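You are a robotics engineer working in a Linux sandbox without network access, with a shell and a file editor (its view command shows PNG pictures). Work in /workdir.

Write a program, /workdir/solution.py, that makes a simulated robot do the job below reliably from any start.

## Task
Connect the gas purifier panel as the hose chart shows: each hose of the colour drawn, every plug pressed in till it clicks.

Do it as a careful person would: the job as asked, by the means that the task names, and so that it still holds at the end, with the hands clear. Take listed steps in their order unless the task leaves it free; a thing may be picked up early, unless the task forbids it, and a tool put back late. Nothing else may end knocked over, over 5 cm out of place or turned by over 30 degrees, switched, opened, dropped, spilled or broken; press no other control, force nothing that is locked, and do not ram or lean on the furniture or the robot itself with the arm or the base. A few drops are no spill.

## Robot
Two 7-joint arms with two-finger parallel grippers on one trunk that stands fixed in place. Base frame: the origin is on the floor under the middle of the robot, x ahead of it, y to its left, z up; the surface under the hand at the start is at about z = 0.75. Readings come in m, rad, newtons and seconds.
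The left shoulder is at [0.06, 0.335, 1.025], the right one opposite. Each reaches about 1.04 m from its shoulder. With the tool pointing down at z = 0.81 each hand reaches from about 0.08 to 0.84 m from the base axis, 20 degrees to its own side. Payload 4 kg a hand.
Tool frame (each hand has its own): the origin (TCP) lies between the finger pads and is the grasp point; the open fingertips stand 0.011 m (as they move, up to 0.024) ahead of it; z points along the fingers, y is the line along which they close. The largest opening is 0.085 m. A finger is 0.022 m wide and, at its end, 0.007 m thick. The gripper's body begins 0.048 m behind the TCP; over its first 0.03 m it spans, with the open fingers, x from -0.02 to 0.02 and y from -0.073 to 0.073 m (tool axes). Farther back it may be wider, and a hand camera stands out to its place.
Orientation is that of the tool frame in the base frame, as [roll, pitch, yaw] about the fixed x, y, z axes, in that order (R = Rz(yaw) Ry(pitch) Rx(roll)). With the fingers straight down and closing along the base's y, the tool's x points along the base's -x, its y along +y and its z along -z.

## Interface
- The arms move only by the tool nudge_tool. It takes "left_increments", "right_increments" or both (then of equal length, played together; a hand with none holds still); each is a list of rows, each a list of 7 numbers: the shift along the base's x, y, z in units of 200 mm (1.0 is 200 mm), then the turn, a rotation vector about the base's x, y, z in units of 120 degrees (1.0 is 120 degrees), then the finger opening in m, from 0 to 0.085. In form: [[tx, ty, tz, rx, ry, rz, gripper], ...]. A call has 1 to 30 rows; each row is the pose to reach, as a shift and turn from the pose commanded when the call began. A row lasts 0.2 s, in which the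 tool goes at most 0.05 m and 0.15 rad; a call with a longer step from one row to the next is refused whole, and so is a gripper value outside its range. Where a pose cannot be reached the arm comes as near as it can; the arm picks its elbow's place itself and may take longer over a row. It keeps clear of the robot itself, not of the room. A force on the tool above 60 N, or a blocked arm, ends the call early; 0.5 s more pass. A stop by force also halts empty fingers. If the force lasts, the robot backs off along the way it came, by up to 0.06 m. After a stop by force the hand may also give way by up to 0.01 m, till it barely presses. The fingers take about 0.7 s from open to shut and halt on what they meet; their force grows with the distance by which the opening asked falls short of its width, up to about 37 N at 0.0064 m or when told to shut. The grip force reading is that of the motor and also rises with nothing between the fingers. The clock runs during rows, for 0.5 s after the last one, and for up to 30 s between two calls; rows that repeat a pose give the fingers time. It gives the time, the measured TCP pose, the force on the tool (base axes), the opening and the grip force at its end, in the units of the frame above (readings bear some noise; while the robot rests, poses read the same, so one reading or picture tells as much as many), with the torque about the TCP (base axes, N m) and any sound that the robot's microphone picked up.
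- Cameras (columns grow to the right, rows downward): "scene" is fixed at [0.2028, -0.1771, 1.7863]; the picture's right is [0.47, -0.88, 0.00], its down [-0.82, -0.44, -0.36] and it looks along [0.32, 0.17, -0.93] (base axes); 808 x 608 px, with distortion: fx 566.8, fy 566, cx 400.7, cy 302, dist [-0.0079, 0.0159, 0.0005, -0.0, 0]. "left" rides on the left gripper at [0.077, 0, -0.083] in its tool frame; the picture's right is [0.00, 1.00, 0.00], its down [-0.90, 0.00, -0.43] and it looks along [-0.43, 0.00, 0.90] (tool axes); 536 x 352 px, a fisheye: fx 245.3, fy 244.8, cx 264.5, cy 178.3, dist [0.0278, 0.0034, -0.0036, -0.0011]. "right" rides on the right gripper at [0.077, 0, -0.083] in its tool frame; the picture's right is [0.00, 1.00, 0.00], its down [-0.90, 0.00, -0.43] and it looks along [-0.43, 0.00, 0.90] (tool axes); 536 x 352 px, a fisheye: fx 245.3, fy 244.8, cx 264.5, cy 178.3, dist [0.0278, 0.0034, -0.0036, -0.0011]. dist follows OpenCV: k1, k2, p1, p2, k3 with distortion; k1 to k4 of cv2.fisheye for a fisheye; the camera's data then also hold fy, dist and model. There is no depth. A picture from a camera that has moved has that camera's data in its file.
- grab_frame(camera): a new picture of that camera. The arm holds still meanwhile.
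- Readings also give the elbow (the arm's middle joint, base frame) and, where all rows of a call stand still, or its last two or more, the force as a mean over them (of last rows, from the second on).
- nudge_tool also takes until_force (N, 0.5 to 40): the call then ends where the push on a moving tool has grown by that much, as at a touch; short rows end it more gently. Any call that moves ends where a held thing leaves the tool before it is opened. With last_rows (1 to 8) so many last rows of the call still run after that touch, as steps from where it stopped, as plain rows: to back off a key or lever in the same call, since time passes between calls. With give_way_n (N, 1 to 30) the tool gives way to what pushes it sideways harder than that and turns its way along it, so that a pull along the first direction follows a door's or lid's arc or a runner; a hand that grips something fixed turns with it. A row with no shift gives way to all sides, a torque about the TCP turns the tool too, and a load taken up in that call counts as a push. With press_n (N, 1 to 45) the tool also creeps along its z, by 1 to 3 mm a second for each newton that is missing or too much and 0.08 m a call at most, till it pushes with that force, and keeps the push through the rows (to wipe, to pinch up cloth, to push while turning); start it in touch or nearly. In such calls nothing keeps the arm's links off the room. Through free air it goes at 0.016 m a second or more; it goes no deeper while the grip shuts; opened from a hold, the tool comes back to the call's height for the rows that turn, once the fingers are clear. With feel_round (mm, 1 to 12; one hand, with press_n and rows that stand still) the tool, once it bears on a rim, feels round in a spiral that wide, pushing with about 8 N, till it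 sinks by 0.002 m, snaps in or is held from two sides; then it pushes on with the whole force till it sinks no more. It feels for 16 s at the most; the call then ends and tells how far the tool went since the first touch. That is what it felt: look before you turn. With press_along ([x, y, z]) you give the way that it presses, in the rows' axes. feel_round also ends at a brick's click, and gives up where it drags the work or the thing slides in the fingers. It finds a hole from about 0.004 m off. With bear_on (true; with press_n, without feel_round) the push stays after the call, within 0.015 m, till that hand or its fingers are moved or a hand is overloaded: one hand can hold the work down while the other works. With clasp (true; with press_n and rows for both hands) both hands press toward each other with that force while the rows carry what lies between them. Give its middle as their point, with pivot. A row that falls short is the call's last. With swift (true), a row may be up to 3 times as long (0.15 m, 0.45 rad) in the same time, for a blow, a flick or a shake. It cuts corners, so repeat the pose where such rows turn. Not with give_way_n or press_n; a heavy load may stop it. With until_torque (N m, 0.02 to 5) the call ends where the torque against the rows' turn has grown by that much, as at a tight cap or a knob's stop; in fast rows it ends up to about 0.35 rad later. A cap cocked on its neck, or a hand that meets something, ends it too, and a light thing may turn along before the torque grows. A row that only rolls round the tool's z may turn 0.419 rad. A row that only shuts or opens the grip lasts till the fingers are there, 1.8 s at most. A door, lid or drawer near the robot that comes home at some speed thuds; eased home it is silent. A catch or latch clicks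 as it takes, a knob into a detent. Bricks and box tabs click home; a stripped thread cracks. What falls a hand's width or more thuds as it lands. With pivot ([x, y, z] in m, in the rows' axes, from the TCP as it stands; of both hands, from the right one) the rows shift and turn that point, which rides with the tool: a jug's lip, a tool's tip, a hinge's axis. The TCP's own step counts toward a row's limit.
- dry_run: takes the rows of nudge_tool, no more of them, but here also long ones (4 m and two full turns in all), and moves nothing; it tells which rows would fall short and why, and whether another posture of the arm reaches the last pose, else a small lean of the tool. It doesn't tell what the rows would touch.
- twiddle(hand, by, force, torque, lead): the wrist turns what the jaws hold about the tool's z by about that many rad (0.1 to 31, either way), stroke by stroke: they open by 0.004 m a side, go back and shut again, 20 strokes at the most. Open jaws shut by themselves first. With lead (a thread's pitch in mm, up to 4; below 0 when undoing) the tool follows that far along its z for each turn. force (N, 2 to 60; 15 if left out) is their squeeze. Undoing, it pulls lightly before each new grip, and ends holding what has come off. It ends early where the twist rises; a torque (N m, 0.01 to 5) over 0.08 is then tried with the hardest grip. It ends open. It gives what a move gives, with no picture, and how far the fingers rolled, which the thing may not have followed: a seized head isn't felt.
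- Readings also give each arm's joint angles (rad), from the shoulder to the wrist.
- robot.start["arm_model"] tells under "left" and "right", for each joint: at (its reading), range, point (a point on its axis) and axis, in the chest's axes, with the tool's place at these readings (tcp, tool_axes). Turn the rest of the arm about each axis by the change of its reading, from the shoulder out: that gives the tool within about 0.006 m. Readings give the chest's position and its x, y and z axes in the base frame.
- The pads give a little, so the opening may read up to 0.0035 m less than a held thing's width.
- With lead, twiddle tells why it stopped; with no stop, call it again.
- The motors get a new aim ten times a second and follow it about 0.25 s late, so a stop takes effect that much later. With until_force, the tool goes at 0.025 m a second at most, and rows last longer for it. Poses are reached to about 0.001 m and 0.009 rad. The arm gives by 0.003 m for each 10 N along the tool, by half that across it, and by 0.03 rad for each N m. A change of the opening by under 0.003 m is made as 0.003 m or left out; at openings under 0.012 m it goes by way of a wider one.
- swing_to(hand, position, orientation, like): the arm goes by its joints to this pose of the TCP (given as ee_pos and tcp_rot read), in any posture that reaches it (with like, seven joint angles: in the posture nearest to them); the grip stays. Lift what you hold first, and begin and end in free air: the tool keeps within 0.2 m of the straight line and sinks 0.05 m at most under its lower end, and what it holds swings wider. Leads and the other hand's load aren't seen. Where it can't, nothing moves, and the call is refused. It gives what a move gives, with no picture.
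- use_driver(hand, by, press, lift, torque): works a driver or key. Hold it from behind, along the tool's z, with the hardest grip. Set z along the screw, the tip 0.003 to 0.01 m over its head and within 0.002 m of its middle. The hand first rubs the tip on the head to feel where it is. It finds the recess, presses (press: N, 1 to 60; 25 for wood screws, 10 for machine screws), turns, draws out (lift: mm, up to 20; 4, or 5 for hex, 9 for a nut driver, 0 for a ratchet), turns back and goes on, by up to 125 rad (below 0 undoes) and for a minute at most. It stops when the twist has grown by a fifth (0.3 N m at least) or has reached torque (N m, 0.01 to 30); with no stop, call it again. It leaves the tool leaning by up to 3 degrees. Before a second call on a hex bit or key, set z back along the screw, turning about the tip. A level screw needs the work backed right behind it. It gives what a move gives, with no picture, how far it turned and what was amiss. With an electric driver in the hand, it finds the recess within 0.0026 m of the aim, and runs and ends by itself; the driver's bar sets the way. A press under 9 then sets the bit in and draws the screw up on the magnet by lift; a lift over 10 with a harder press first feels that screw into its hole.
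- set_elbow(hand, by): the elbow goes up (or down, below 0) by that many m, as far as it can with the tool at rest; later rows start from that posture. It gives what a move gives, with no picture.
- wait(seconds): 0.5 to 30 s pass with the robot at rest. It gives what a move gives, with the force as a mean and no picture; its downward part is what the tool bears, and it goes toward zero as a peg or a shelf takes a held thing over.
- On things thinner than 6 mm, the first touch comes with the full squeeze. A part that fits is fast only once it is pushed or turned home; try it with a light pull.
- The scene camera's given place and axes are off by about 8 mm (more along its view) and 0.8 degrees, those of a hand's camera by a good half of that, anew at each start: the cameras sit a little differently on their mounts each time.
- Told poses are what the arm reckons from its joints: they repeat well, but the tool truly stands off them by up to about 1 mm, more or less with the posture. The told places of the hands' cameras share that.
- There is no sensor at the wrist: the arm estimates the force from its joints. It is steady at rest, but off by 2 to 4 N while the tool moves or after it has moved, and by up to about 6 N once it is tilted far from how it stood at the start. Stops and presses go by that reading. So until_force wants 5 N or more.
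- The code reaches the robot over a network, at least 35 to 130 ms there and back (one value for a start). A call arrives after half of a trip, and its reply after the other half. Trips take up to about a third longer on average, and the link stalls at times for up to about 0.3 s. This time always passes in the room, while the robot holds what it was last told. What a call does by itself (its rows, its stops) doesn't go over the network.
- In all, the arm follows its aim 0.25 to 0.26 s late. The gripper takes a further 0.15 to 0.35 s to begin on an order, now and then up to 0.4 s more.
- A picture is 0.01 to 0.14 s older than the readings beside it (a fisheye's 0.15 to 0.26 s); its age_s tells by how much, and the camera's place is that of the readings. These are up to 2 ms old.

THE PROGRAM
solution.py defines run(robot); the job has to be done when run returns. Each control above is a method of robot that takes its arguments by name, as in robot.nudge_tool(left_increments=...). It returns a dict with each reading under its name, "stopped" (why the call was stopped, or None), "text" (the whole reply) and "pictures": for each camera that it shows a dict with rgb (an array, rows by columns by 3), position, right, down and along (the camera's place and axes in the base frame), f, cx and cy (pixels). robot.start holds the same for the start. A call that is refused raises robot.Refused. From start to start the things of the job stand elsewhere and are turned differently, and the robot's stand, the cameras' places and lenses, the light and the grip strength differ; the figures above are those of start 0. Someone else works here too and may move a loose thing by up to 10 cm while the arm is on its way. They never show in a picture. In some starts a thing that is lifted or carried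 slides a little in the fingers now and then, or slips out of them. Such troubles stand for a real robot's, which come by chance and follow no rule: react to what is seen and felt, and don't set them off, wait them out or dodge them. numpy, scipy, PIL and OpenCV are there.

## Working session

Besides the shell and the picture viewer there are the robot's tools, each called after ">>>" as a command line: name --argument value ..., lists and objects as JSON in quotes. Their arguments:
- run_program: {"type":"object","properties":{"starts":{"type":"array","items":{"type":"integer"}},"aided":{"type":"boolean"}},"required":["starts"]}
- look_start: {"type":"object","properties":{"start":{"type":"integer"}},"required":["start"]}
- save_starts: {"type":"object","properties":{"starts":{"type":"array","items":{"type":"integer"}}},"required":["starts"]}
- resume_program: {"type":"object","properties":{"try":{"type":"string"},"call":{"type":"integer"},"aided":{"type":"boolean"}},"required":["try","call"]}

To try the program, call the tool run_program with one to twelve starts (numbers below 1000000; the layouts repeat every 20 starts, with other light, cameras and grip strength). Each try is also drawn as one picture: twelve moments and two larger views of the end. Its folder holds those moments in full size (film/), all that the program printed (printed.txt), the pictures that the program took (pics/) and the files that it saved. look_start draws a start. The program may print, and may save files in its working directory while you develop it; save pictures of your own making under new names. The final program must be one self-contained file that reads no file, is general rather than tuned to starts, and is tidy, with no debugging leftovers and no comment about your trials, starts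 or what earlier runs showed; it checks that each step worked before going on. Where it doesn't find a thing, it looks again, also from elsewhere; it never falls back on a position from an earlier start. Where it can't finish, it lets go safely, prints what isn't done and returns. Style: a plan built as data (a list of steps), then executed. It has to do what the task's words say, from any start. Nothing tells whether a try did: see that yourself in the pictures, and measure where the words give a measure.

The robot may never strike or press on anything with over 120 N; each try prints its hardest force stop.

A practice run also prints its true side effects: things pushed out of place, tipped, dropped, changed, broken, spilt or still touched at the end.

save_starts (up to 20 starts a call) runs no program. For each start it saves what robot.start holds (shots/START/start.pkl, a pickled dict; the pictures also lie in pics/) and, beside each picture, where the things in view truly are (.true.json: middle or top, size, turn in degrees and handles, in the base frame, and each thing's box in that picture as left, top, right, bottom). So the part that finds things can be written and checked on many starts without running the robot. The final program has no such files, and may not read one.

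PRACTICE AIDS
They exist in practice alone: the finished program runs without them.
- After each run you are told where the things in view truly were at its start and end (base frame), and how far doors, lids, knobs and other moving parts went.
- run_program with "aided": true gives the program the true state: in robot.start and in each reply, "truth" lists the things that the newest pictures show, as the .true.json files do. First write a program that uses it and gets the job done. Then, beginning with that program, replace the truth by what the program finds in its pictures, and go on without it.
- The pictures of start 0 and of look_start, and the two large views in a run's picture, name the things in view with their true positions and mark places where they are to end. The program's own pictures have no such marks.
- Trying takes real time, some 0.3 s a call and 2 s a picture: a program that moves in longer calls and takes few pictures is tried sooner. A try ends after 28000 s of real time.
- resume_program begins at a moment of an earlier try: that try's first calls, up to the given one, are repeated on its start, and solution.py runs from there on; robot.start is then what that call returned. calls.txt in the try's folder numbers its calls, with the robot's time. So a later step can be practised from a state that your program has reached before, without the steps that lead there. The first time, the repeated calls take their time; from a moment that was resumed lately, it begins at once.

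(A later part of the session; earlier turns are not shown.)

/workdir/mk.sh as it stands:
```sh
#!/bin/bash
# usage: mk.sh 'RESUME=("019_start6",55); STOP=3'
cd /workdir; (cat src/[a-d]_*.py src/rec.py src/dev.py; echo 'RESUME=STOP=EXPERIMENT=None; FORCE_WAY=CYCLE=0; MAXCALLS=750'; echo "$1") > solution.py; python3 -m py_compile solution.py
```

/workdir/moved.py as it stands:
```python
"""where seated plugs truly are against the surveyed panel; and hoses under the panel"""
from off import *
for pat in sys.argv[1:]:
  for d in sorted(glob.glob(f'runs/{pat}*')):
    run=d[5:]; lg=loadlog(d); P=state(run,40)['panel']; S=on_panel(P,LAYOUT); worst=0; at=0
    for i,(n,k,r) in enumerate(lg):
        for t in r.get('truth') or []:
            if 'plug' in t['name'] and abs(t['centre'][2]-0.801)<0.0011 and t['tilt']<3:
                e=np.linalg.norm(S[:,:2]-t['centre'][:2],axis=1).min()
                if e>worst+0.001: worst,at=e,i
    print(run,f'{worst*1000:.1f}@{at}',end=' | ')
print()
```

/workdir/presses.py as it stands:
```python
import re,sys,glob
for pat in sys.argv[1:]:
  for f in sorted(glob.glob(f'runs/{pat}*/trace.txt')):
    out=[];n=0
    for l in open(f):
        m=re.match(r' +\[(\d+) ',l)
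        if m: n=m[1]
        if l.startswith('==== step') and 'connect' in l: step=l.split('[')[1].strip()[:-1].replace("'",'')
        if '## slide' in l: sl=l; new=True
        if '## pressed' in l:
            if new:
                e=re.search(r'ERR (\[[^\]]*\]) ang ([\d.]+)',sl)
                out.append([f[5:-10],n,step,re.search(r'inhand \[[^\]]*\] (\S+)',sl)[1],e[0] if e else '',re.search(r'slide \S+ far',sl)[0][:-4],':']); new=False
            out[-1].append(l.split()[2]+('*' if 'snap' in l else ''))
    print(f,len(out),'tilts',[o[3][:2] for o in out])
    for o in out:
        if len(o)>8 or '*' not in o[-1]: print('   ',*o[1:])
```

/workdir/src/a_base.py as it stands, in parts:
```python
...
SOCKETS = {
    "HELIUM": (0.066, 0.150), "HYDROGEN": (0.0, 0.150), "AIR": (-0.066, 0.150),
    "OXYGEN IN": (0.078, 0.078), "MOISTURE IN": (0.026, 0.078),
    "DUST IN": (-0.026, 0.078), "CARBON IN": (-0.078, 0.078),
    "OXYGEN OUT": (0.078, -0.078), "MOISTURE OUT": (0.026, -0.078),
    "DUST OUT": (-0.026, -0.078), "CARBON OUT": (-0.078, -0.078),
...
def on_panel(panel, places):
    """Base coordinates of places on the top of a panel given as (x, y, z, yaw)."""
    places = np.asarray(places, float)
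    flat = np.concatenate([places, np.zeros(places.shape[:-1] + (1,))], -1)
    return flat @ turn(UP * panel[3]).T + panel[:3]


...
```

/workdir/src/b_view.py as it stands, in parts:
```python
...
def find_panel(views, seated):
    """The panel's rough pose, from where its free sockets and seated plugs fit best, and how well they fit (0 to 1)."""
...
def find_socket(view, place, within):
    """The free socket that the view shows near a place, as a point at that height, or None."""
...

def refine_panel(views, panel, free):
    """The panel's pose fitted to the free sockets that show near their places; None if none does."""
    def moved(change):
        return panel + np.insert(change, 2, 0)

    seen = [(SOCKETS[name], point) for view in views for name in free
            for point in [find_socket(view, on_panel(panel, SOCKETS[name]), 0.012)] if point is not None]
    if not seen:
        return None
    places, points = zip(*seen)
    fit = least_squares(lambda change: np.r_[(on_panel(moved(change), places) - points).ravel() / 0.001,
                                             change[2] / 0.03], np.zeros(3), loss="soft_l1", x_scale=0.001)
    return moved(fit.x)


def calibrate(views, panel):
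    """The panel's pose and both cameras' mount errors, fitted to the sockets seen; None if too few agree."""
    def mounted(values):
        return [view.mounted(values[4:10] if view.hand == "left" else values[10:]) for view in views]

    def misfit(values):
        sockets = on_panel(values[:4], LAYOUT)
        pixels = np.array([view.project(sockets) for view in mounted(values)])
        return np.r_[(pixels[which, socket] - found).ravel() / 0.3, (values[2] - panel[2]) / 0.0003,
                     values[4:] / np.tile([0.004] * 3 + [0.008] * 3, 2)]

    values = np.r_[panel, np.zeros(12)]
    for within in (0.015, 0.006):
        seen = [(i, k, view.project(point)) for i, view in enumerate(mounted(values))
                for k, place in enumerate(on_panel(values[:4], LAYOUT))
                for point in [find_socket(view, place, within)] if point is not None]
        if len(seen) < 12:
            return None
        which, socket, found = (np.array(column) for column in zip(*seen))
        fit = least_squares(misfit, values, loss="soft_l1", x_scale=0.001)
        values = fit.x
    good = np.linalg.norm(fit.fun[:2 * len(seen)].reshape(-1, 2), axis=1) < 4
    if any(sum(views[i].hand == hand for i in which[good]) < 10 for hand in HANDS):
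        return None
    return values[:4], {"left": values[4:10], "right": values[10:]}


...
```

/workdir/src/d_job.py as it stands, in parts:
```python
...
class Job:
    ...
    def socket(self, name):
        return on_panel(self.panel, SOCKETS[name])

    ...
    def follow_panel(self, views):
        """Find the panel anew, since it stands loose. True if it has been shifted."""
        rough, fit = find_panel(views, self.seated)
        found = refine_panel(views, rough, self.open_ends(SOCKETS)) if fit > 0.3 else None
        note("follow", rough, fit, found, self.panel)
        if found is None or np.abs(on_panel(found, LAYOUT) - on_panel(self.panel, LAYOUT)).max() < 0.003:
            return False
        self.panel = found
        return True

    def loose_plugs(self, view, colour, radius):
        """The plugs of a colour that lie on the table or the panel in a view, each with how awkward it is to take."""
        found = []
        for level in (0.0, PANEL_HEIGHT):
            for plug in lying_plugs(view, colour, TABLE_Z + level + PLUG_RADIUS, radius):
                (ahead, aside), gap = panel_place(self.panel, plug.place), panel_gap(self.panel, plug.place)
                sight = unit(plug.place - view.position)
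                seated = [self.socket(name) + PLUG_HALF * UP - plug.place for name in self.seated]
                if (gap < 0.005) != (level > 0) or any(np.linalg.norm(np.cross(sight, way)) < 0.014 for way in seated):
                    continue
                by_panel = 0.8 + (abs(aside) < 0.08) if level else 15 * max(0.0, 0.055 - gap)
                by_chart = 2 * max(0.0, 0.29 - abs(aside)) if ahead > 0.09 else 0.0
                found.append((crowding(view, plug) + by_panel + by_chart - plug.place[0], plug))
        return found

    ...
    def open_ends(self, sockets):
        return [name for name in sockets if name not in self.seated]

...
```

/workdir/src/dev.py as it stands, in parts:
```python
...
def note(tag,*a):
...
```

```bash
cd /workdir && sed -n 271,560p src/d_job.py; cat src/rec.py src/dev.py
```

```text
        rig, holder = self.rig, OTHER[hand]
        self.go({holder: self.hang_pose(holder, roll), hand: self.watch_pose(hand, 0.14)},
                {hand: self.watch_pose(hand, 0.035)})
        for _ in range(4):
            rig.wait(5.5)
            views = [rig.look(holder), rig.look(hand)]
            plug = hanging_plug(views, colour, rig.pose(holder)[0])
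            if plug is None:
                self.go({hand: self.watch_pose(hand, 0.14, 0.09)}, rest=2)
                views[0] = rig.look(hand)
                plug = hanging_plug(views, colour, rig.pose(holder)[0])
            if plug is None:
                # The hose may lie over this hand or be caught on another hose.
                rig.move({holder: (rig.pose(holder)[0] + 0.015 * UP, None, None),
                          hand: self.watch_pose(hand, 0.3, 0.02)}, until_force=10)
                self.go({hand: self.watch_pose(hand, 0.035)})
            elif np.linalg.norm(plug.place - self.station) > 0.045:
                self.go({holder: (rig.pose(holder)[0] + self.station - plug.place, None, None),
                         hand: self.watch_pose(hand, 0.035)})
            else:
                return views, plug
        self.put_down(False)
        raise Trouble(f"no {colour} plug is to be seen hanging")

    def within_grasp(self, hand, plug, tilt):
        """Whether the hand, to catch a plug, would lean neither into the other hand nor too low."""
        return 0.3 < -SIDE[hand] * self.catch_pose(hand, plug, tilt, 0)[1][1, 2] < 0.93

    def catch(self, colour, hand):
        """Take the plug that hangs from the other hand, so that its pin points out of the fingers."""
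        rig, side = self.rig, SIDE[hand]
        turning, tilt = self.CATCHES[(self.missed + FORCE_WAY) % len(self.CATCHES)]
        self.missed += 1
        views, plug = self.watch(colour, hand, 0.0)
        if turning or not self.within_grasp(hand, plug, tilt):
            note("hanging0", plug)
            # A plug that hangs aslant is turned to lean across the hand's way, not along it.
            rolls = sorted(wrap(side * np.radians([190, -10]) - np.arctan2(plug.axis[1], plug.axis[0])), key=abs)
            views, plug = self.watch(colour, hand, np.clip(rolls[max(turning - 1, 0)], -1.7, 1.7))
        note("hanging", plug)
        if not self.within_grasp(hand, plug, tilt):
            raise Trouble(f"the {colour} plug hangs aslant")
        self.go({hand: self.watch_pose(hand, 0.13)}, {hand: self.catch_pose(hand, plug, tilt, 0.12)})
        rig.ease(hand)
        try:
            self.go({hand: self.catch_pose(hand, plug, tilt, 0.045)}, rest=2)
            plug = refit_plug(views + [rig.look(hand)], colour, plug)
            note("hanging2", plug)
            if plug.match[-1] < 0.6 or plug.match.mean() < 0.65:
                raise Trouble(f"the {colour} plug does not hang still")
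            self.go({hand: self.catch_pose(hand, plug, tilt, 0)}, step=0.02, rest=2)
            self.close_on(colour, hand, plug)
        except Trouble:
            rig.move({hand: self.catch_pose(hand, plug, tilt, 0.12)})
            raise
        self.missed = 0
        self.go({hand: (self.station + [0, side * 0.04, 0.04], lean(side * 105, 35), None),
                 OTHER[hand]: (self.station + [0, -side * 0.12, 0.17], lean(-side * 115, 28), None)})

    def close_on(self, colour, hand, plug):
        """Shut the fingers on a hanging plug if both cameras show it between them."""
        rig = self.rig
        position, rot = rig.pose(hand)
        between = fit_plug([rig.look(hand), rig.look(OTHER[hand])], colour, plug.place, plug.axis,
                           [0.005] * 3 + [0.02] * 3)
        note("between", between, None, 1000 * rot.T @ (between.place - plug.place))
        if between.match[0] < 0.6 or np.linalg.norm(between.place - plug.place) > 0.004:
            raise Trouble(f"the {colour} plug gave way to the hand")
        rig.grip(hand, 0)
        held = Plug(rot.T @ (plug.place - position) * [1, 0, 1], unit(rot.T @ plug.axis * [1, 0, 1]), None)
        note("held", held, hand)
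        note("after", fit_plug([rig.look(hand), rig.look(OTHER[hand])], colour, plug.place, plug.axis,
                               [0.005] * 3 + [0.02] * 3))
        if not self.holds(hand) or not abs(self.slide(colour, hand, held)) < 0.003:
            rig.grip(hand, 0.05)
            raise Trouble(f"the fingers did not close well on the {colour} plug")
        self.held[hand] = held

    def slide(self, colour, hand, held):
        """How far the plug in the fingers sits out of its place, toward its pin; infinite if it is turned."""
        view, (position, rot) = self.rig.look(hand), self.rig.pose(hand)
        place, axis = position + rot @ held.place, rot @ held.axis
        sight = unit(place - view.position)
        across = unit(axis - sight * (axis @ sight))
        plug = fit_plug([view], colour, place, axis, [0.005, 0.001, 0.006, 0.02, 0.02, 0.02],
                        np.column_stack([sight, np.cross(across, sight), across]))
        slide = (plug.place - place) @ across / (axis @ across)
        note("slide", held, hand, f"slide {1000 * slide:.1f} far {1000 * (plug.place - place) @ sight:.1f}"
             f" match {plug.match[0]:.2f}")
        return slide if plug.match[0] > 0.5 else np.inf

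    def let_hang(self, hand):
        """Let go of a plug, so that it hangs from the other hand."""
        side = SIDE[hand]
        low = self.station + [0, side * 0.09, 0.06]
        self.go({OTHER[hand]: self.hang_pose(OTHER[hand]), hand: (low, lean(side * 105, 30), None)})
        self.rig.grip(hand, 0.05)
        self.go({hand: (low + [-0.01, side * 0.07, 0.02], None, None)})

    # ---- plugging in

    def plug_pose(self, hand, socket, above, plug=None):
        """The pose that sets the held plug upright, its tip so far above a socket, the camera over free room."""
        plug, arm = plug or self.held[hand], self.rig.arms[hand]
        ahead, aside = SOCKETS[socket] * np.array([1, SIDE[hand]])
        azimuths = (180,) if aside < 0 else (140, 180, 120) if aside < 0.1 else (140, 105) if ahead > 0 else (105,)
        tilt = np.degrees(np.arctan2(plug.axis[0], plug.axis[2])) - self.YIELD
        rot = max((lean(SIDE[hand] * azimuth + np.degrees(self.panel[3]), tilt) for azimuth in azimuths),
                  key=lambda rot: min(arm.stretch(self.socket(socket) + 0.03 * UP, rot), arm.CRAMPED))
        return self.socket(socket) + above * UP - rot @ (plug.place + PLUG_TIP * plug.axis), rot, None

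    def beside(self, hand, socket, above):
        """For a hand that holds the other end: out of the way of the work at a socket, with the hose slack."""
        if self.held[hand] is None:
            return {}
        return {hand: (self.socket(socket) + [0, SIDE[hand] * 0.16, above], lean(SIDE[hand] * 110, 35), None)}

    def approach(self, hand, socket):
        """Bring the held plug over a socket, and see that the socket is still there."""
        other = OTHER[hand]
        for _ in range(3):
            self.go({hand: self.plug_pose(hand, socket, 0.07 if self.held[other] is None else 0.11),
                     **self.beside(other, socket, 0.17)}, rest=2)
            self.rig.ease(hand)
            view = self.rig.look(hand)
            if find_socket(view, self.socket(socket), 0.003) is not None:
                return
            if not self.follow_panel([view, self.rig.look(other)]):
                return

    def plug_in(self, colour, hand, socket):
        """Press the held plug into a socket till it clicks, and let go of it."""
        for spiral in (7, 11):
            self.approach(hand, socket)
            self.go({hand: self.plug_pose(hand, socket, 0.014), **self.beside(OTHER[hand], socket, 0.09)},
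                    step=0.03, rest=2)
            held = self.held[hand]
            slide = self.slide(colour, hand, held)
            if not -0.004 < slide < 0.007:
                self.held[hand] = self.ASKEW
                raise Trouble(f"the {colour} plug has shifted in the fingers")
            if abs(slide) > 0.002:
                self.held[hand] = held._replace(place=held.place + slide * held.axis)
            self.go({hand: self.plug_pose(hand, socket, 0.002)})
            if self.press_home(hand, socket, spiral):
                self.seated[socket] = colour
                self.let_go(hand, socket)
                return
            self.go({hand: self.plug_pose(hand, socket, 0.035)}, step=0.015)
        self.held[hand] = self.ASKEW
        raise Trouble(f"the plug did not click into {socket}")

    def press_home(self, hand, socket, spiral):
        """Feel for the socket and press; rock a plug that sticks halfway. True if it clicked."""
        rig = self.rig
        rig.press(hand, self.PRESS, feel_round=spiral)
        for degrees in (5, 4, -13, -5):
            position, rot = rig.pose(hand)
            depth = self.plug_pose(hand, socket, 0)[0][2] - position[2]
            note("pressed", round(1000 * depth, 1), rig.reading.get("heard"))
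            if rig.heard("snap") or not 0.004 < depth < 0.016 or not self.holds(hand):
                break
            rig.press(hand, self.PRESS, rot[:, 1] * np.radians(degrees), pivot=list(self.socket(socket) - position))
        return rig.heard("snap")

    def let_go(self, hand, socket):
        """Open the fingers and back away, so that the hose slips out between them."""
        self.rig.grip(hand, 0.028)
        self.held[hand] = None
        position, rot = self.rig.pose(hand)
        position += rot[:, 1] * (rot[:, 1] @ (self.socket(socket) - position))
        out = unit(rot[:, 0] * [1, 1, 0])
        self.go({hand: (position + 0.025 * out + 0.012 * UP, None, None)},
                {hand: (position + 0.06 * out + 0.07 * UP, None, None)}, step=0.02)
        self.go({hand: (position + [-0.08, SIDE[hand] * 0.10, 0.16], None, None)})

    def unplug(self, hand, socket):
        """Pull a plug out again, so that the hose can be taken up afresh."""
        tilt = np.radians(35)
        plug = Plug(self.GRIP_AT, np.array([np.sin(tilt), 0, np.cos(tilt)]), None)
        position, rot, _ = self.plug_pose(hand, socket, PLUG_HALF - PLUG_TIP, plug)
        out = unit(rot[:, 0] * [1, 1, 0])
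        self.go({hand: (position + 0.07 * out + 0.15 * UP, rot, 0.025), **self.beside(OTHER[hand], socket, 0.09)})
        self.rig.ease(hand)
        self.go({hand: (position + 0.06 * out + 0.07 * UP, rot, None)},
                {hand: (position + 0.025 * out + 0.012 * UP, rot, None)}, step=0.02)
        self.go({hand: (position, rot, None)}, step=0.005, until_force=15)
        self.rig.grip(hand, 0)
        if not self.holds(hand):
            self.rig.grip(hand, 0.025)
            raise Trouble(f"the fingers missed the plug in {socket}")
        self.held[hand] = plug
        del self.seated[socket]
        self.rig.move({hand: (position + 0.05 * UP, None, None)}, step=0.01)
        self.rise(False)

    # ---- one hose

    def advance(self, colour, ends):
        """Do next what the state of the hands and the hose calls for."""
        self.untwist()
        holding = self.holding()
        askew = [hand for hand in holding if self.held[hand] is self.ASKEW]
        seated = [hand for hand in HANDS if ends[hand] in self.seated]
        if seated and holding and not askew:
            self.plug_in(colour, holding[0], ends[holding[0]])
        elif seated:
            self.unplug(seated[0], ends[seated[0]])
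        elif not holding:
            self.fetch(colour)
        elif len(holding) == 1:
            self.catch(colour, OTHER[holding[0]])
        elif askew:
            self.let_hang(askew[0])
        else:
            first = min(HANDS, key=lambda hand: abs(SOCKETS[ends[hand]][1]))
            self.plug_in(colour, first, ends[first])

    def connect(self, colour, *sockets):
        """Join two sockets by a hose of the colour, unless they are joined."""
        ends = dict(zip(HANDS, sorted(sockets, key=lambda name: -SOCKETS[name][1])))
        troubles = 0
        while self.open_ends(sockets) and troubles < self.TROUBLES:
            checkpoint(self)
            try:
                self.advance(colour, ends)
            except (Trouble, self.rig.robot.Refused) as trouble:
                print(f"{sockets[0]} to {sockets[1]}: {trouble}")
                troubles += 1
                self.rise(len(self.open_ends(sockets)) == 1)
        self.put_down(len(self.open_ends(sockets)) == 1)

    def open_ends(self, sockets):
        return [name for name in sockets if name not in self.seated]

    def park(self):
        self.go({hand: self.rest_pose(hand) for hand in HANDS})


# The hose chart, from the far sockets to the near ones, so that the hands never reach over hoses that are plugged in.
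CHART = [
    ("brown", "OXYGEN OUT", "CARRIER"),
    ("brown", "OXYGEN IN", "MOISTURE OUT"),
    ("brown", "HELIUM", "MOISTURE IN"),
    ("blue", "AIR", "DUST IN"),
    ("blue", "DUST OUT", "FLAME"),
    ("red", "CARBON OUT", "FUEL"),
    ("red", "HYDROGEN", "CARBON IN"),
]
# A step to connect does nothing where the hose is in already, so the repeats only make up for what is left open.
PLAN = [
    (Job.take_posture,),
    (Job.survey,),
    *[(Job.connect, *hose) for hose in CHART for _ in range(2)],
    (Job.inspect,),
    *[(Job.connect, *hose) for hose in CHART],
    (Job.inspect,),
    (Job.park,),
]


def run(robot):
    job = Job(robot)
    for step, *arguments in PLAN:
        try:
            step(job, *arguments)
        except (Trouble, robot.Refused) as trouble:
            print(f"{step.__name__}: {trouble}")
            if job.station is None:
                break
    for colour, *sockets in CHART:
        if job.open_ends(sockets):
            print(f"not done: the {colour} hose from {sockets[0]} to {sockets[1]}")

# ================= development harness (not part of the final program)
import pickle, time, os, traceback
LOG=[]
def log(*a):
    if not LOG: LOG.append(open('trace.txt','w',buffering=1))
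    LOG[0].write(' '.join(map(str,a))+'\n')
class Recorder:
    def __init__(s,robot):
        s._r=robot; s.Refused=robot.Refused; s.start=robot.start; s.n=0; s.truth=robot.start.get('truth'); s.t0=time.time(); s.last=robot.start
        s.f=open('log.pkl','wb'); pickle.dump(('start',{},robot.start),s.f)
    def __getattr__(s,name):
        def call(**kw):
            t=time.time()
            try: r=getattr(s._r,name)(**kw)
            except s.Refused as e:
                log(f'      [refused {name}: {e}]'); raise
            s.n+=1; pickle.dump((name,kw,r),s.f); s.f.flush()
            if r.get('truth'): s.truth=r['truth']
            if 't' in r: s.last=r
            extra=[l for l in r['text'].split('\n') if not l.startswith(('t:','left_','right_','chest','left joints','right joints'))] if name!='grab_frame' else kw['camera']
            hs=[h for h in ('left','right') if h+'_increments' in kw or kw.get('hand')==h]
            log(f"      [{s.n} {name} t={r.get('t','')} real={time.time()-s.t0:.0f}(+{time.time()-t:.1f})",*[f"{h[0]}:{np.round(r[h+'_ee_pos'],3).tolist()} w={r[h+'_width']} F={r[h+'_contact_force']}" for h in hs],extra or '',']')
            return r
        return call
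REC=[]; STEP=[0]
def _true(place):
    T=[t for t in (REC[0].truth or []) if 'plug' in t['name']]
    if not T: return None
    t=min(T,key=lambda t:np.linalg.norm(t['centre']-place))
    return t if np.linalg.norm(t['centre']-place)<0.03 else None
def note(tag,*a):
    r3=lambda v,k=3:np.round(v,k).tolist()
    if a and isinstance(a[0],Plug):
        pl=a[0]; extra=''
        if len(a)>1 and a[1]:
            p,R=REC[1].rig.pose(a[1]); extra=f'inhand {r3(pl.place*1000,1)} {np.degrees(np.arctan2(pl.axis[0],pl.axis[2])):.1f}'; pl=Plug(p+R@pl.place,R@pl.axis,pl.match)
        t=_true(pl.place); e=''
        if t:
            y,ti=np.radians([t['yaw'],t['tilt']]); h=np.array([-np.sin(y),np.cos(y),0])
            c=[s*h*np.sin(ti)-UP*np.cos(ti) for s in(1,-1)]; ang=min(np.degrees(np.arccos(min(1,abs(x@pl.axis)))) for x in c)
            e=f"ERR {r3((pl.place+0.002*pl.axis-t['centre'])*1000,1)} ang {ang:.1f} truetilt {t['tilt']}"
        log('  ##',tag,r3(pl.place),f'tilt {np.degrees(np.arccos(-pl.axis[2])):.1f}',None if pl.match is None else r3(pl.match,2),extra,e,*[r3(x,1) if isinstance(x,np.ndarray) else x for x in a[2:]])
    else: log('  ##',tag,*a)
def checkpoint(job):
    if REC[0].n>MAXCALLS: raise SystemExit('too many calls')
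    n=REC[0].n+REC[0].base; rig=job.rig; rb=rig.robot; rig.robot=None
    pickle.dump((STEP[0],{k:(v if k!='rig' else {a:(b if a!='arms' else {h:x.__dict__ for h,x in b.items()}) for a,b in v.__dict__.items() if a!='reading'}) for k,v in _plain(job.__dict__).items()}),open(f'state_{n}.pkl','wb')); rig.robot=rb
    log('== checkpoint',n,'step',STEP[0],{h:(v if v is None else 'askew' if v is Job.ASKEW else 'along') for h,v in job.held.items()},len(job.seated),[np.round(rig.reading[h+'_joint angles'],1).tolist() for h in HANDS])
def _plain(x):
    if isinstance(x,Plug): return ('PLUG',*x)
    if isinstance(x,dict): return {k:_plain(v) for k,v in x.items()}
    if isinstance(x,list): return [_plain(v) for v in x]
    return x
def _rich(x):
    if isinstance(x,tuple) and len(x) and isinstance(x[0],str) and x[0]=='PLUG': return Plug(*x[1:])
    if isinstance(x,str) and x==Job.ASKEW: return Job.ASKEW
    if isinstance(x,dict): return {k:_rich(v) for k,v in x.items()}
    if isinstance(x,list): return [_rich(v) for v in x]
    return x
_print=print
def print(*a): _print(*a); log('  !!',*a)
def run(robot):
    rec=Recorder(robot); rec.base=0; first=0
    if RESUME:
        first,d=pickle.load(open(f'/workdir/runs/{RESUME[0]}/state_{RESUME[1]}.pkl','rb')); rec.base=RESUME[1]
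        rec.start=dict(robot.start,arm_model=pickle.load(open('/workdir/shots/0/start.pkl','rb'))['arm_model'])
        job=Job(rec); r=d.pop('rig'); arms=r.pop('arms'); r.pop('robot'); job.rig.__dict__.update(r); job.__dict__.update(_rich(d))
        for h in HANDS: job.rig.arms[h].__dict__.update(arms[h])
    else: job=Job(rec)
    REC[:]=[rec,job]
    if EXPERIMENT: return EXPERIMENT(job)
    for i,(step,*arguments) in enumerate(PLAN):
        if i<first or (STOP and STOP<=i<len(PLAN)-1): continue
        if CYCLE and i>1: globals()['FORCE_WAY']=(i//2+int(job.panel[0]*1000))%2+2; log('== way',FORCE_WAY)
        STEP[0]=i; log('==== step',i,step.__name__,arguments)
        try: step(job,*arguments)
        except (Trouble,rec.Refused) as e: print('STEP FAILED',step.__name__,e)
    job.rig.look('left'); job.rig.look('right')
    _print('open',job.open_ends(SOCKETS),'real',round(time.time()-rec.t0))
```

```bash
cd /workdir && python3 - <<'E'
import re
p='src/b_view.py'; s=open(p).read()
old=s[s.index('def refine_panel'):s.index('def calibrate')]
new='''def refine_panel(views, rough, free, yaw):
    """The panel's pose fitted to the free sockets seen, near `yaw` where they tell none; None if none is seen."""
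    def posed(values):
        return np.insert(values, 2, rough[2])

    seen = [(SOCKETS[name], point) for view in views for name in free
            for point in [find_socket(view, on_panel(rough, SOCKETS[name]), 0.012)] if point is not None]
    if not seen:
        return None
    places, points = zip(*seen)
    fit = least_squares(lambda values: np.r_[(on_panel(posed(values), places) - points).ravel() / 0.001,
                                             (values[2] - yaw) / 0.02], rough[[0, 1, 3]], loss="soft_l1", x_scale=0.001)
    return posed(fit.x)


'''
s=s.replace(old,new); open(p,'w').write(s)
p='src/d_job.py'; s=open(p).read()
old=s[s.index('        rough, fit = find_panel(views, self.seated)'):s.index('    def loose_plugs')]
new='''        rough, fit = find_panel(views, self.seated)
        free = self.open_ends(SOCKETS)
        found = refine_panel(views, rough, free, self.panel[3]) if fit > 0.2 else None
        note("follow", rough, fit, found, self.panel)
        if found is None or all(np.linalg.norm(on_panel(found, SOCKETS[name]) - self.socket(name)) < 0.003
                                for name in free):
            return False
        self.panel = found
        return True

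'''
s=s.replace(old,new); open(p,'w').write(s)
E
cat t_follow.py; ./mk.sh ''; python3 names.py
```

```text
from off import *
import re,multiprocessing as mp
def one(run):
    lg=getlog(run); out=[]; grabs=[]
    for l in open(f'runs/{run}/trace.txt'):
        m=re.match(r' +\[(\d+) grab',l)
        if m: grabs.append(int(m[1]))
        m=re.search(r'## slide (\[.*?\])',l)
        if m and eval(m[1])[2]<0.84:
            g=grabs[-1]; st=state(run,g); P=st['panel']; v=[getview(run,g)]; t0=time.time()
            rough,fit=find_panel(v,st['seated']); f=refine_panel(v,rough,[n for n in SOCKETS if n not in st['seated']])
            d=lambda p: -1 if p is None else round(1000*np.abs(on_panel(p,LAYOUT)-on_panel(P,LAYOUT)).max())
            out.append(f"{len(st['seated'])}:{fit:.2f}/{d(rough)}/{d(f)}")
            if g>520: break
    return run+' '+' '.join(out)+f' t={time.time()-t0:.1f}'
for r in mp.Pool(2).map(one,['023_start3','023_start14','023_start6','025_start23','025_start27','025_start22']): print(r)
unused local leg path
unused local k path
unused local at play
unused local tool play
unused local noise find_panel
unused local within calibrate
unused local sockets misfit
unused local spots white_of
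unused local sight refit_plug
unused local side crowding
unused local along crowding
unused local free put_down
unused local aside put_down
unused local above put_down
unused local ti note
unused local h note
unused globals {'_', 'os', 'traceback', 'run'}
unused Recorder __getattr__
```

```bash
cd /workdir && sed -i 's/if n not in st\[.seated.\]\])/if n not in st["seated"]],P[3])/' t_follow.py && timeout 500 python3 t_follow.py
```

```text
023_start3 0:0.28/4/1 1:0.41/1/1 2:0.34/1/1 3:0.37/4/1 4:0.49/1/1 5:0.39/1/1 6:0.44/2/1 7:0.34/3/1 8:0.50/1/1 8:0.51/1/1 9:0.36/2/1 10:0.38/2/0 11:0.35/2/1 12:0.46/3/0 13:0.39/3/1 t=0.7
023_start14 0:0.26/2/2 1:0.41/1/0 2:0.36/1/0 3:0.39/1/1 3:0.40/1/0 4:0.49/1/1 4:0.49/1/1 5:0.36/1/1 6:0.42/2/1 7:0.32/2/1 8:0.50/3/2 9:0.39/2/1 10:0.41/2/1 11:0.37/15/1 12:0.48/2/1 13:0.37/4/1 t=0.6
023_start6 0:0.24/2/2 1:0.30/4/3 2:0.34/4/1 3:0.33/4/3 4:0.45/2/2 5:0.40/2/2 6:0.48/2/1 7:0.30/2/1 8:0.43/1/2 9:0.33/5/3 10:0.37/2/1 11:0.36/6/4 12:0.46/2/1 13:0.39/13/2 t=0.7
025_start23 0:0.31/1/1 1:0.46/1/1 2:0.37/2/1 3:0.47/1/1 4:0.51/3/1 5:0.42/2/2 5:0.44/2/1 4:0.52/3/2 5:0.42/2/2 6:0.52/3/2 7:0.29/7/2 8:0.50/1/1 9:0.30/5/1 10:0.44/1/1 11:0.32/5/1 12:0.52/3/2 13:0.30/9/2 t=0.7
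025_start27 0:0.32/2/0 1:0.40/2/0 2:0.38/2/1 3:0.43/2/0 4:0.46/3/2 5:0.45/3/2 6:0.51/3/3 7:0.31/6/2 8:0.50/3/1 9:0.32/4/1 10:0.42/3/2 11:0.43/3/0 12:0.52/5/3 t=0.6
025_start22 0:0.24/8/1 1:0.42/4/1 2:0.34/13/14 2:0.35/13/14 2:0.34/13/14 2:0.35/13/14 2:0.34/13/14 2:0.34/13/14 2:0.35/13/14 2:0.35/13/14 2:0.34/13/13 2:0.35/13/14 2:0.35/13/14 2:0.35/13/14 2:0.34/13/14 2:0.34/13/14 2:0.34/13/14 2:0.34/13/14 2:0.34/13/14 2:0.34/13/14 2:0.33/13/14 2:0.35/13/14 t=0.6
```

>>> run_program --starts '[42,56,47,43]' --aided true

```text
start 42: the program ran to its end; ended at 753 s after 499 calls; force stops 0; side effects: none; picture: runs/026_start42/film.png
truly, at the start (base frame, m): brown gas hose middle [0.423, 0.17, 0.753]; brown hose plug middle [0.347, 0.208, 0.758], turned -102.0 degrees; brown hose plug middle [0.338, 0.169, 0.758], turned -104.0 degrees; brown gas hose middle [0.443, -0.239, 0.753]; brown hose plug middle [0.363, -0.208, 0.757], turned -98.0 degrees; brown hose plug middle [0.358, -0.248, 0.757], turned -98.0 degrees; brown gas hose middle [0.807, -0.288, 0.753]; brown hose plug middle [0.729, -0.254, 0.757], turned -100.0 degrees; brown hose plug middle [0.722, -0.293, 0.757], turned -101.0 degrees; red gas hose middle [0.471, 0.329, 0.753]; red hose plug middle [0.391, 0.3, 0.757], turned -56.0 degrees; red hose plug middle [0.413, 0.266, 0.757], turned -56.0 degrees; red gas hose middle [0.75, -0.225, 0.753]; red hose plug middle [0.67, -0.205, 0.757], turned -98.0 degrees; red hose plug middle [0.664, -0.244, 0.757], turned -99.0 degrees; blue gas hose middle [0.827, 0.273, 0.787]
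truly, at the end (base frame, m): brown gas hose middle [0.51, 0.129, 0.876]; brown hose plug middle [0.51, 0.089, 0.801], turned -49.0 degrees; brown hose plug middle [0.541, 0.166, 0.801], turned -169.0 degrees; brown gas hose middle [0.534, 0.016, 0.869]; brown hose plug middle [0.53, -0.065, 0.801], turned 21.0 degrees; brown hose plug middle [0.562, 0.096, 0.801], turned 174.0 degrees; brown gas hose middle [0.622, -0.083, 0.836]; brown hose plug middle [0.582, -0.059, 0.801], turned -97.0 degrees; brown hose plug middle [0.579, -0.132, 0.801], turned 9.0 degrees; red gas hose middle [0.428, 0.129, 0.876]; red hose plug middle [0.407, 0.076, 0.801], turned -21.0 degrees; red hose plug middle [0.475, 0.157, 0.801], turned 147.0 degrees; red gas hose middle [0.49, -0.077, 0.853]; red hose plug middle [0.427, -0.079, 0.801], turned -78.0 degrees; red hose plug middle [0.514, -0.14, 0.801], turned 45.0 degrees; blue gas hose middle [0.4, 0.108, 0.842]
OXYGEN IN to MOISTURE OUT: the brown plug gave way to the hand
HELIUM to MOISTURE IN: a plug slipped out of the fingers
HELIUM to MOISTURE IN: a plug slipped out of the fingers
CARBON OUT to FUEL: the red plug gave way to the hand
open [] real 1062

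start 56: the program crashed; ended at 1194 s after 751 calls; force stops 0; side effects: hose blue6 b is still touched; picture: runs/026_start56/film.png
truly, at the start (base frame, m): brown gas hose middle [0.516, 0.205, 0.753]; brown hose plug middle [0.435, 0.231, 0.757], turned -94.0 degrees; brown hose plug middle [0.432, 0.191, 0.757], turned -94.0 degrees; brown gas hose middle [0.456, -0.292, 0.755]; brown hose plug middle [0.378, -0.261, 0.757], turned -64.0 degrees; brown hose plug middle [0.396, -0.297, 0.757], turned -64.0 degrees; brown gas hose middle [0.802, -0.349, 0.753]; brown hose plug middle [0.719, -0.329, 0.757], turned -90.0 degrees; brown hose plug middle [0.719, -0.369, 0.757], turned -91.0 degrees; red gas hose middle [0.662, 0.289, 0.753]; red hose plug middle [0.589, 0.311, 0.757], turned -91.0 degrees; red hose plug middle [0.589, 0.271, 0.757], turned -91.0 degrees; red gas hose middle [0.753, -0.19, 0.753]; red hose plug middle [0.696, -0.139, 0.757], turned -77.0 degrees; red hose plug middle [0.705, -0.178, 0.757], turned -77.0 degrees; blue gas hose middle [0.781, 0.256, 0.753]
truly, at the end (base frame, m): brown gas hose middle [0.593, -0.031, 0.845]; brown hose plug middle [0.581, 0.058, 0.801], turned -179.0 degrees; brown hose plug middle [0.541, -0.101, 0.801], turned -30.0 degrees; brown gas hose middle [0.55, 0.107, 0.819]; brown hose plug middle [0.564, 0.129, 0.801], turned 73.0 degrees; brown hose plug middle [0.529, 0.054, 0.801], turned 20.0 degrees; brown gas hose middle [0.555, -0.134, 0.842]; brown hose plug middle [0.586, -0.17, 0.801], turned 5.0 degrees; red gas hose middle [0.455, -0.176, 0.836]; red hose plug middle [0.521, -0.175, 0.801], turned 36.0 degrees; red hose plug middle [0.437, -0.109, 0.801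], turned -127.0 degrees; red gas hose middle [0.476, 0.093, 0.831]; red hose plug middle [0.498, 0.124, 0.801], turned 48.0 degrees; red hose plug middle [0.426, 0.046, 0.801], turned 25.0 degrees; blue gas hose middle [0.494, 0.084, 0.832]; blue hose plug middle [0.433, 0.119, 0.801], turned 128.0 degrees
OXYGEN OUT to CARRIER: the brown plug gave way to the hand
HELIUM to MOISTURE IN: the brown plug gave way to the hand
HELIUM to MOISTURE IN: the brown plug gave way to the hand
HELIUM to MOISTURE IN: the brown plug gave way to the hand
AIR to DUST IN: the blue plug does not hang still
DUST OUT to FLAME: the blue plug gave way to the hand
DUST OUT to FLAME: the blue plug does not hang still
DUST OUT to FLAME: the blue plug gave way to the hand
HYDROGEN to CARBON IN: the red plug hangs aslant
HYDROGEN to CARBON IN: the red plug does not hang still
HYDROGEN to CARBON IN: a hand did not get to its place (stopped in row 5 (right hand): the arm was blocked; the commanded pose is now the measured one)
HYDROGEN to CARBON IN: the red plug does not hang still
the plug has come out of DUST OUT
the plug has come out of FLAME
DUST OUT to FLAME: something is in the way of the fingers at the blue plug
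DUST OUT to FLAME: the blue plug gave way to the hand
DUST OUT to FLAME: the blue plug gave way to the hand
too many calls

start 47: the program ran to its end; ended at 817 s after 520 calls; force stops 0; side effects: none; picture: runs/026_start47/film.png
truly, at the start (base frame, m): brown gas hose middle [0.656, 0.189, 0.753]; brown hose plug middle [0.58, 0.228, 0.757], turned -104.0 degrees; brown hose plug middle [0.571, 0.19, 0.757], turned -104.0 degrees; brown gas hose middle [0.636, -0.373, 0.753]; brown hose plug middle [0.573, -0.315, 0.757], turned -119.0 degrees; brown hose plug middle [0.553, -0.35, 0.757], turned -119.0 degrees; brown gas hose middle [0.807, -0.386, 0.753]; brown hose plug middle [0.75, -0.322, 0.757], turned -125.0 degrees; brown hose plug middle [0.727, -0.355, 0.757], turned -125.0 degrees; red gas hose middle [0.532, 0.287, 0.753]; red hose plug middle [0.448, 0.299, 0.757], turned -85.0 degrees; red hose plug middle [0.451, 0.259, 0.757], turned -85.0 degrees; red gas hose middle [0.729, -0.186, 0.753]; red hose plug middle [0.673, -0.127, 0.757], turned -90.0 degrees; red hose plug middle [0.673, -0.167, 0.757], turned -90.0 degrees; blue gas hose middle [0.789, 0.25, 0.753]
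truly, at the end (base frame, m): brown gas hose middle [0.596, -0.04, 0.845]; brown hose plug middle [0.59, 0.049, 0.801], turned -177.0 degrees; brown hose plug middle [0.542, -0.108, 0.801], turned -33.0 degrees; brown gas hose middle [0.599, 0.072, 0.844]; brown hose plug middle [0.576, 0.121, 0.801], turned -143.0 degrees; brown hose plug middle [0.538, 0.048, 0.801], turned -39.0 degrees; brown gas hose middle [0.554, -0.144, 0.849]; brown hose plug middle [0.584, -0.179, 0.801], turned 12.0 degrees; brown hose plug middle [0.594, -0.107, 0.801], turned -148.0 degrees; red gas hose middle [0.466, -0.15, 0.878]; red hose plug middle [0.518, -0.181, 0.801], turned 47.0 degrees; red hose plug middle [0.438, -0.11, 0.801], turned -166.0 degrees; red gas hose middle [0.477, 0.051, 0.867]; red hose plug middle [0.511, 0.119, 0.801], turned -150.0 degrees; red hose plug middle [0.434, 0.045, 0.801], turned -146.0 degrees; blue gas hose middle [0.501, 0.069, 0.841]
OXYGEN OUT to CARRIER: the brown plug gave way to the hand
CARBON OUT to FUEL: the red plug gave way to the hand
CARBON OUT to FUEL: the red plug gave way to the hand
HYDROGEN to CARBON IN: the red plug gave way to the hand
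HYDROGEN to CARBON IN: the red plug gave way to the hand
open [] real 1106

start 43: the program ran to its end; ended at 724 s after 464 calls; force stops 0; side effects: none; picture: runs/026_start43/film.png
truly, at the start (base frame, m): brown gas hose middle [0.526, 0.02, 0.753]; brown hose plug middle [0.466, 0.081, 0.758], turned -122.0 degrees; brown hose plug middle [0.445, 0.047, 0.757], turned -122.0 degrees; brown gas hose middle [0.543, -0.323, 0.753]; brown hose plug middle [0.464, -0.356, 0.757], turned -54.0 degrees; brown hose plug middle [0.488, -0.389, 0.757], turned -54.0 degrees; brown gas hose middle [0.791, -0.39, 0.753]; brown hose plug middle [0.707, -0.376, 0.758], turned -86.0 degrees; brown hose plug middle [0.709, -0.416, 0.757], turned -87.0 degrees; red gas hose middle [0.627, 0.192, 0.753]; red hose plug middle [0.558, 0.244, 0.757], turned -113.0 degrees; red hose plug middle [0.543, 0.207, 0.757], turned -114.0 degrees; red gas hose middle [0.815, -0.301, 0.753]; red hose plug middle [0.73, -0.291, 0.757], turned -81.0 degrees; red hose plug middle [0.736, -0.331, 0.757], turned -82.0 degrees; blue gas hose middle [0.789, 0.175, 0.753]
truly, at the end (base frame, m): brown gas hose middle [0.659, 0.042, 0.881]; brown hose plug middle [0.65, 0.004, 0.801], turned -19.0 degrees; brown hose plug middle [0.691, 0.075, 0.801], turned 164.0 degrees; brown gas hose middle [0.706, -0.081, 0.837]; brown hose plug middle [0.702, 0.003, 0.801], turned -146.0 degrees; brown hose plug middle [0.648, -0.152, 0.801], turned 0.0 degrees; brown gas hose middle [0.663, -0.193, 0.825]; brown hose plug middle [0.686, -0.225, 0.801], turned 16.0 degrees; brown hose plug middle [0.699, -0.153, 0.801], turned -159.0 degrees; red gas hose middle [0.575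, 0.056, 0.876]; red hose plug middle [0.546, 0.005, 0.801], turned -36.0 degrees; red hose plug middle [0.625, 0.077, 0.801], turned 134.0 degrees; red gas hose middle [0.612, -0.158, 0.845]; red hose plug middle [0.543, -0.151, 0.801], turned -104.0 degrees; red hose plug middle [0.62, -0.224, 0.801], turned 21.0 degrees; blue gas hose middle [0.618, 0.045, 0.835]
CARBON OUT to FUEL: the red plug gave way to the hand
HYDROGEN to CARBON IN: the red plug gave way to the hand
open [] real 1047
```

```bash
cd /workdir && cat ev.py | head -30; grep -n "==== step" runs/026_start56/trace.txt | awk '{print $1,$3,$4,$5,$6,$7,$8,$9}' | head -40; python3 moved.py 026_start56; python3 presses.py 026_start56 | tail -20
```

```text
"""compact event list: ev.py RUN from_call to_call"""
import re,sys
run,a,b=sys.argv[1],int(sys.argv[2]),int(sys.argv[3]); n=0; pics=[]; out=[]
for l in open(f'runs/{run}/trace.txt'):
    l=re.sub(r"'[^']*stops so far[^']*',? ?",'',l)
    m=re.match(r' +\[(\d+) (\w+)',l)
    if m:
        n=int(m[1])
        if not a<=n<=b: continue
        if m[2]=='grab_frame': pics.append(f'{n}{l.split()[-2][0]}')
        elif re.search(r'out of reach|stopped in row \d+ \(\w+ hand\): the (force|arm)|thud|slip|left the',l):
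            w=re.search(r"\['(.*)",l); w=w[1] if w else l; w=re.sub(r'hand out of reach, approached as far as the arm can: row \d+ |\(1 is at the shoulder\)','',w)
            out.append(f'{n}:{w[:90].strip()}')
        continue
    if not a<=n<=b: continue
    if l.startswith('===='): out.append('\n'+l.strip()[5:].replace("'",''))
    elif l.startswith('== way'): out.append(l.strip()[3:])
    elif l.startswith('== check'): out.append('\n c'+l.split()[2]+' '+''.join(x[1] if x!='None' else '-' for x in re.findall(r"(None|'as|'al)",l)[:2] and [y if y=='None' else y[1:] for y in re.findall(r"(None|'as|'al)",l)[:2]]))
    elif '!!' in l: out.append(' '.join(pics)+' !!'+l.split(': ',1)[-1].strip()[:45]); pics=[]
    elif re.search(r'## (lying|hanging2?) ',l):
        m=re.search(r'## (\w+) (\[.*?\]) tilt (\S+)',l); tt=re.search(r'truetilt (\d+)',l)
        out.append(' '.join(pics)+f" {m[1][0]}{m[1][7:]}{m[2].replace(' ','')} t{float(m[3]):.0f}/{tt[1] if tt else '?'}"); pics=[]
    elif '## pressed' in l: out.append('p'+l.split()[2]+('*' if 'snap' in l else '')); pics=[]
    elif '## held' in l: out.append('held'); pics=[]
    elif '## untwist' in l: out.append('untwist')
print(' '.join(out)[:5000])
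1:==== 0 take_posture []    
4:==== 1 survey []    
24:==== 2 connect ['brown', 'OXYGEN OUT', 'CARRIER'] 
131:==== 3 connect ['brown', 'OXYGEN OUT', 'CARRIER'] 
132:==== 4 connect ['brown', 'OXYGEN IN', 'MOISTURE OUT']
215:==== 5 connect ['brown', 'OXYGEN IN', 'MOISTURE OUT']
216:==== 6 connect ['brown', 'HELIUM', 'MOISTURE IN'] 
399:==== 7 connect ['brown', 'HELIUM', 'MOISTURE IN'] 
400:==== 8 connect ['blue', 'AIR', 'DUST IN'] 
497:==== 9 connect ['blue', 'AIR', 'DUST IN'] 
498:==== 10 connect ['blue', 'DUST OUT', 'FLAME'] 
638:==== 11 connect ['blue', 'DUST OUT', 'FLAME'] 
639:==== 12 connect ['red', 'CARBON OUT', 'FUEL'] 
722:==== 13 connect ['red', 'CARBON OUT', 'FUEL'] 
723:==== 14 connect ['red', 'HYDROGEN', 'CARBON IN'] 
898:==== 15 connect ['red', 'HYDROGEN', 'CARBON IN'] 
899:==== 16 inspect []    
905:==== 17 connect ['brown', 'OXYGEN OUT', 'CARRIER'] 
906:==== 18 connect ['brown', 'OXYGEN IN', 'MOISTURE OUT']
907:==== 19 connect ['brown', 'HELIUM', 'MOISTURE IN'] 
908:==== 20 connect ['blue', 'AIR', 'DUST IN'] 
909:==== 21 connect ['blue', 'DUST OUT', 'FLAME'] 
026_start56 1.2@90 | 
runs/026_start56/trace.txt 15 tilts ['34', '41', '34', '35', '35', '36', '41', '34', '35', '36', '35', '35', '36', '37', '42']
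    89 brown, OXYGEN OUT, CARRIER 41.9 ERR [-1.5, -2.7, -2.0] ang 1.3 slide 0.3 : 9.4 13.0*
    352 blue, AIR, DUST IN 34.9  slide 0.8 : 7.4 12.0*
```

View /workdir/runs/026_start56/film.png

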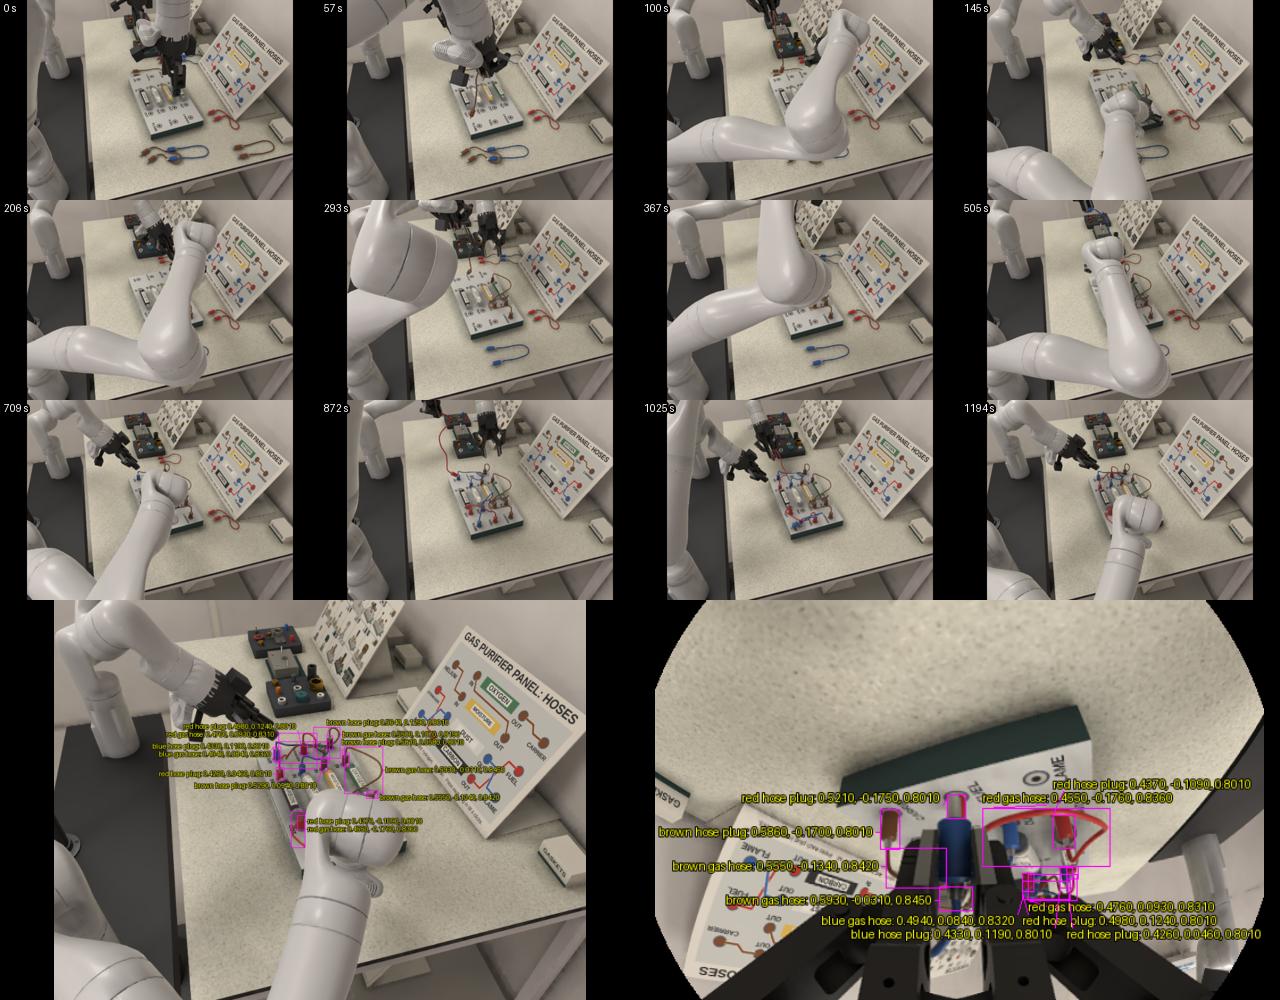

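```bash
cd /workdir && python3 ev.py 026_start56 350 760
```

```text
p7.4 p12.0* 
step 9 connect [blue, AIR, DUST IN] 
step 10 connect [blue, DUST OUT, FLAME] 
 c357 -- 359r l[0.473,-0.269,0.757] t90/? 
 c363 -s 366r 367l h[0.446,-0.011,0.934] t3/? 370l h2[0.447,-0.01,0.934] t4/? held 
 c378 ls 
 c381 l- 375l 376r 377l 384l 385r 387r h[0.426,-0.019,0.943] t8/? 390r h2[0.428,-0.021,0.944] t12/? 392r 393l !!the blue plug gave way to the hand 
 c395 l- 398l 399r h[0.436,-0.028,0.945] t19/? 402r h2[0.431,-0.023,0.944] t11/?  !!the blue plug does not hang still 
 c403 l- 406l 407r 410l 411r h[0.427,-0.019,0.942] t10/? 414r h2[0.429,-0.02,0.943] t13/? 416r 417l !!the blue plug gave way to the hand 
 c418 l- 421l 422r 425l 426r h[0.433,-0.02,0.911] t12/? 429r h2[0.434,-0.021,0.911] t12/? held 
 c437 ll p12.6* 
 c446 -l p13.6* 
step 11 connect [blue, DUST OUT, FLAME] 
step 12 connect [red, CARBON OUT, FUEL] 
 c456 -- 458l l[0.59,0.271,0.757] t90/90 
 c462 s- 465l 466r h[0.435,-0.026,0.941] t6/3 469r h2[0.435,-0.025,0.941] t3/3 held 
 c477 sl 
 c480 -l 474r 475l 476r 483r 484l h[0.419,-0.007,0.952] t11/15 487l h2[0.42,-0.006,0.952] t15/15 held 
 c495 ll p12.4* 
 c504 -l p13.3* 
step 13 connect [red, CARBON OUT, FUEL] 
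step 14 connect [red, HYDROGEN, CARBON IN] 
 c514 -- 516r l[0.705,-0.176,0.757] t90/90 520:right (row 3: joint 4 at its end ; short by 0.013 m and 0.0 rad)'] ] 
 c521 -s 524r 525l 528r 529l 532r 533l h[0.396,-0.012,0.926] t60/46  !!the red plug hangs aslant 
 c533 -s 536r 537l 540r 541l 544r 545l h[0.395,-0.013,0.924] t26/46 548l h2[0.396,-0.013,0.926] t31/46  !!the red plug does not hang still 
 c550 -s 553r 554l 557r 558l 561r 562l h[0.393,-0.014,0.923] t19/46 565l h2[0.397,-0.011,0.925] t45/46 held 
 c573 ls 
 c576 l- 570l 571r 572l 579l 580r 583l 584r h[0.459,-0.04,0.932] t32/23 587r h2[0.456,-0.037,0.931] t23/23 588:stopped in row 5 (right hand): the arm was blocked; the commanded pose is now the measured  !!a hand did not get to its place (stopped in r 
 c590 l- untwist 594l 595r 598l 599r h[0.457,-0.041,0.928] t31/23 602r h2[0.455,-0.039,0.927] t27/23  !!the red plug does not hang still 
 c604 l- untwist 608l 609r 612l 613r h[0.456,-0.04,0.929] t30/23 616r h2[0.455,-0.038,0.928] t24/23 held 
 c624 ll p11.6* 
 c633 l- p12.0* 
step 15 connect [red, HYDROGEN, CARBON IN] 
step 16 inspect [] 644l 645r !!!! the plug has come out of DUST OUT  !!!! the plug has come out of FLAME 
step 17 connect [brown, OXYGEN OUT, CARRIER] 
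step 18 connect [brown, OXYGEN IN, MOISTURE OUT] 
step 19 connect [brown, HELIUM, MOISTURE IN] 
step 20 connect [blue, AIR, DUST IN] 
step 21 connect [blue, DUST OUT, FLAME] 
 c645 -- 647l 648r 650l 651r 653r l[0.466,-0.18,0.797] t90/? 655:[655 nudge_tool t=1057.3 real=1471(+5.3) r:[0.468, -0.179, 0.824] w=0.0232 F=[1.3, -  !!something is in the way of the fingers at the 
 c657 -- 659l 660r 662l 663r 665r l[0.46,-0.152,0.797] t90/? 
 c669 -s 672r 673l 675l 678r 679l 681l h[0.427,-0.007,0.931] t17/? 684l h2[0.428,-0.005,0.932] t19/? 686l 687r !!the blue plug gave way to the hand 
 c689 -s 692r 693l 695l 698r 699l 701l h[0.435,-0.002,0.932] t20/? 704l h2[0.435,-0.002,0.932] t19/? held 
 c712 ls 
 c715 l- 709l 710r 711l 718l 719r h[0.431,-0.024,0.92] t32/? 723r h2[0.433,-0.026,0.921] t35/? 725r 726l !!the blue plug gave way to the hand 
 c727 l- 730l 731r h[0.43,-0.024,0.92] t34/? 734r h2[0.432,-0.025,0.92] t34/? held 
 c742 ll p12.6*
```

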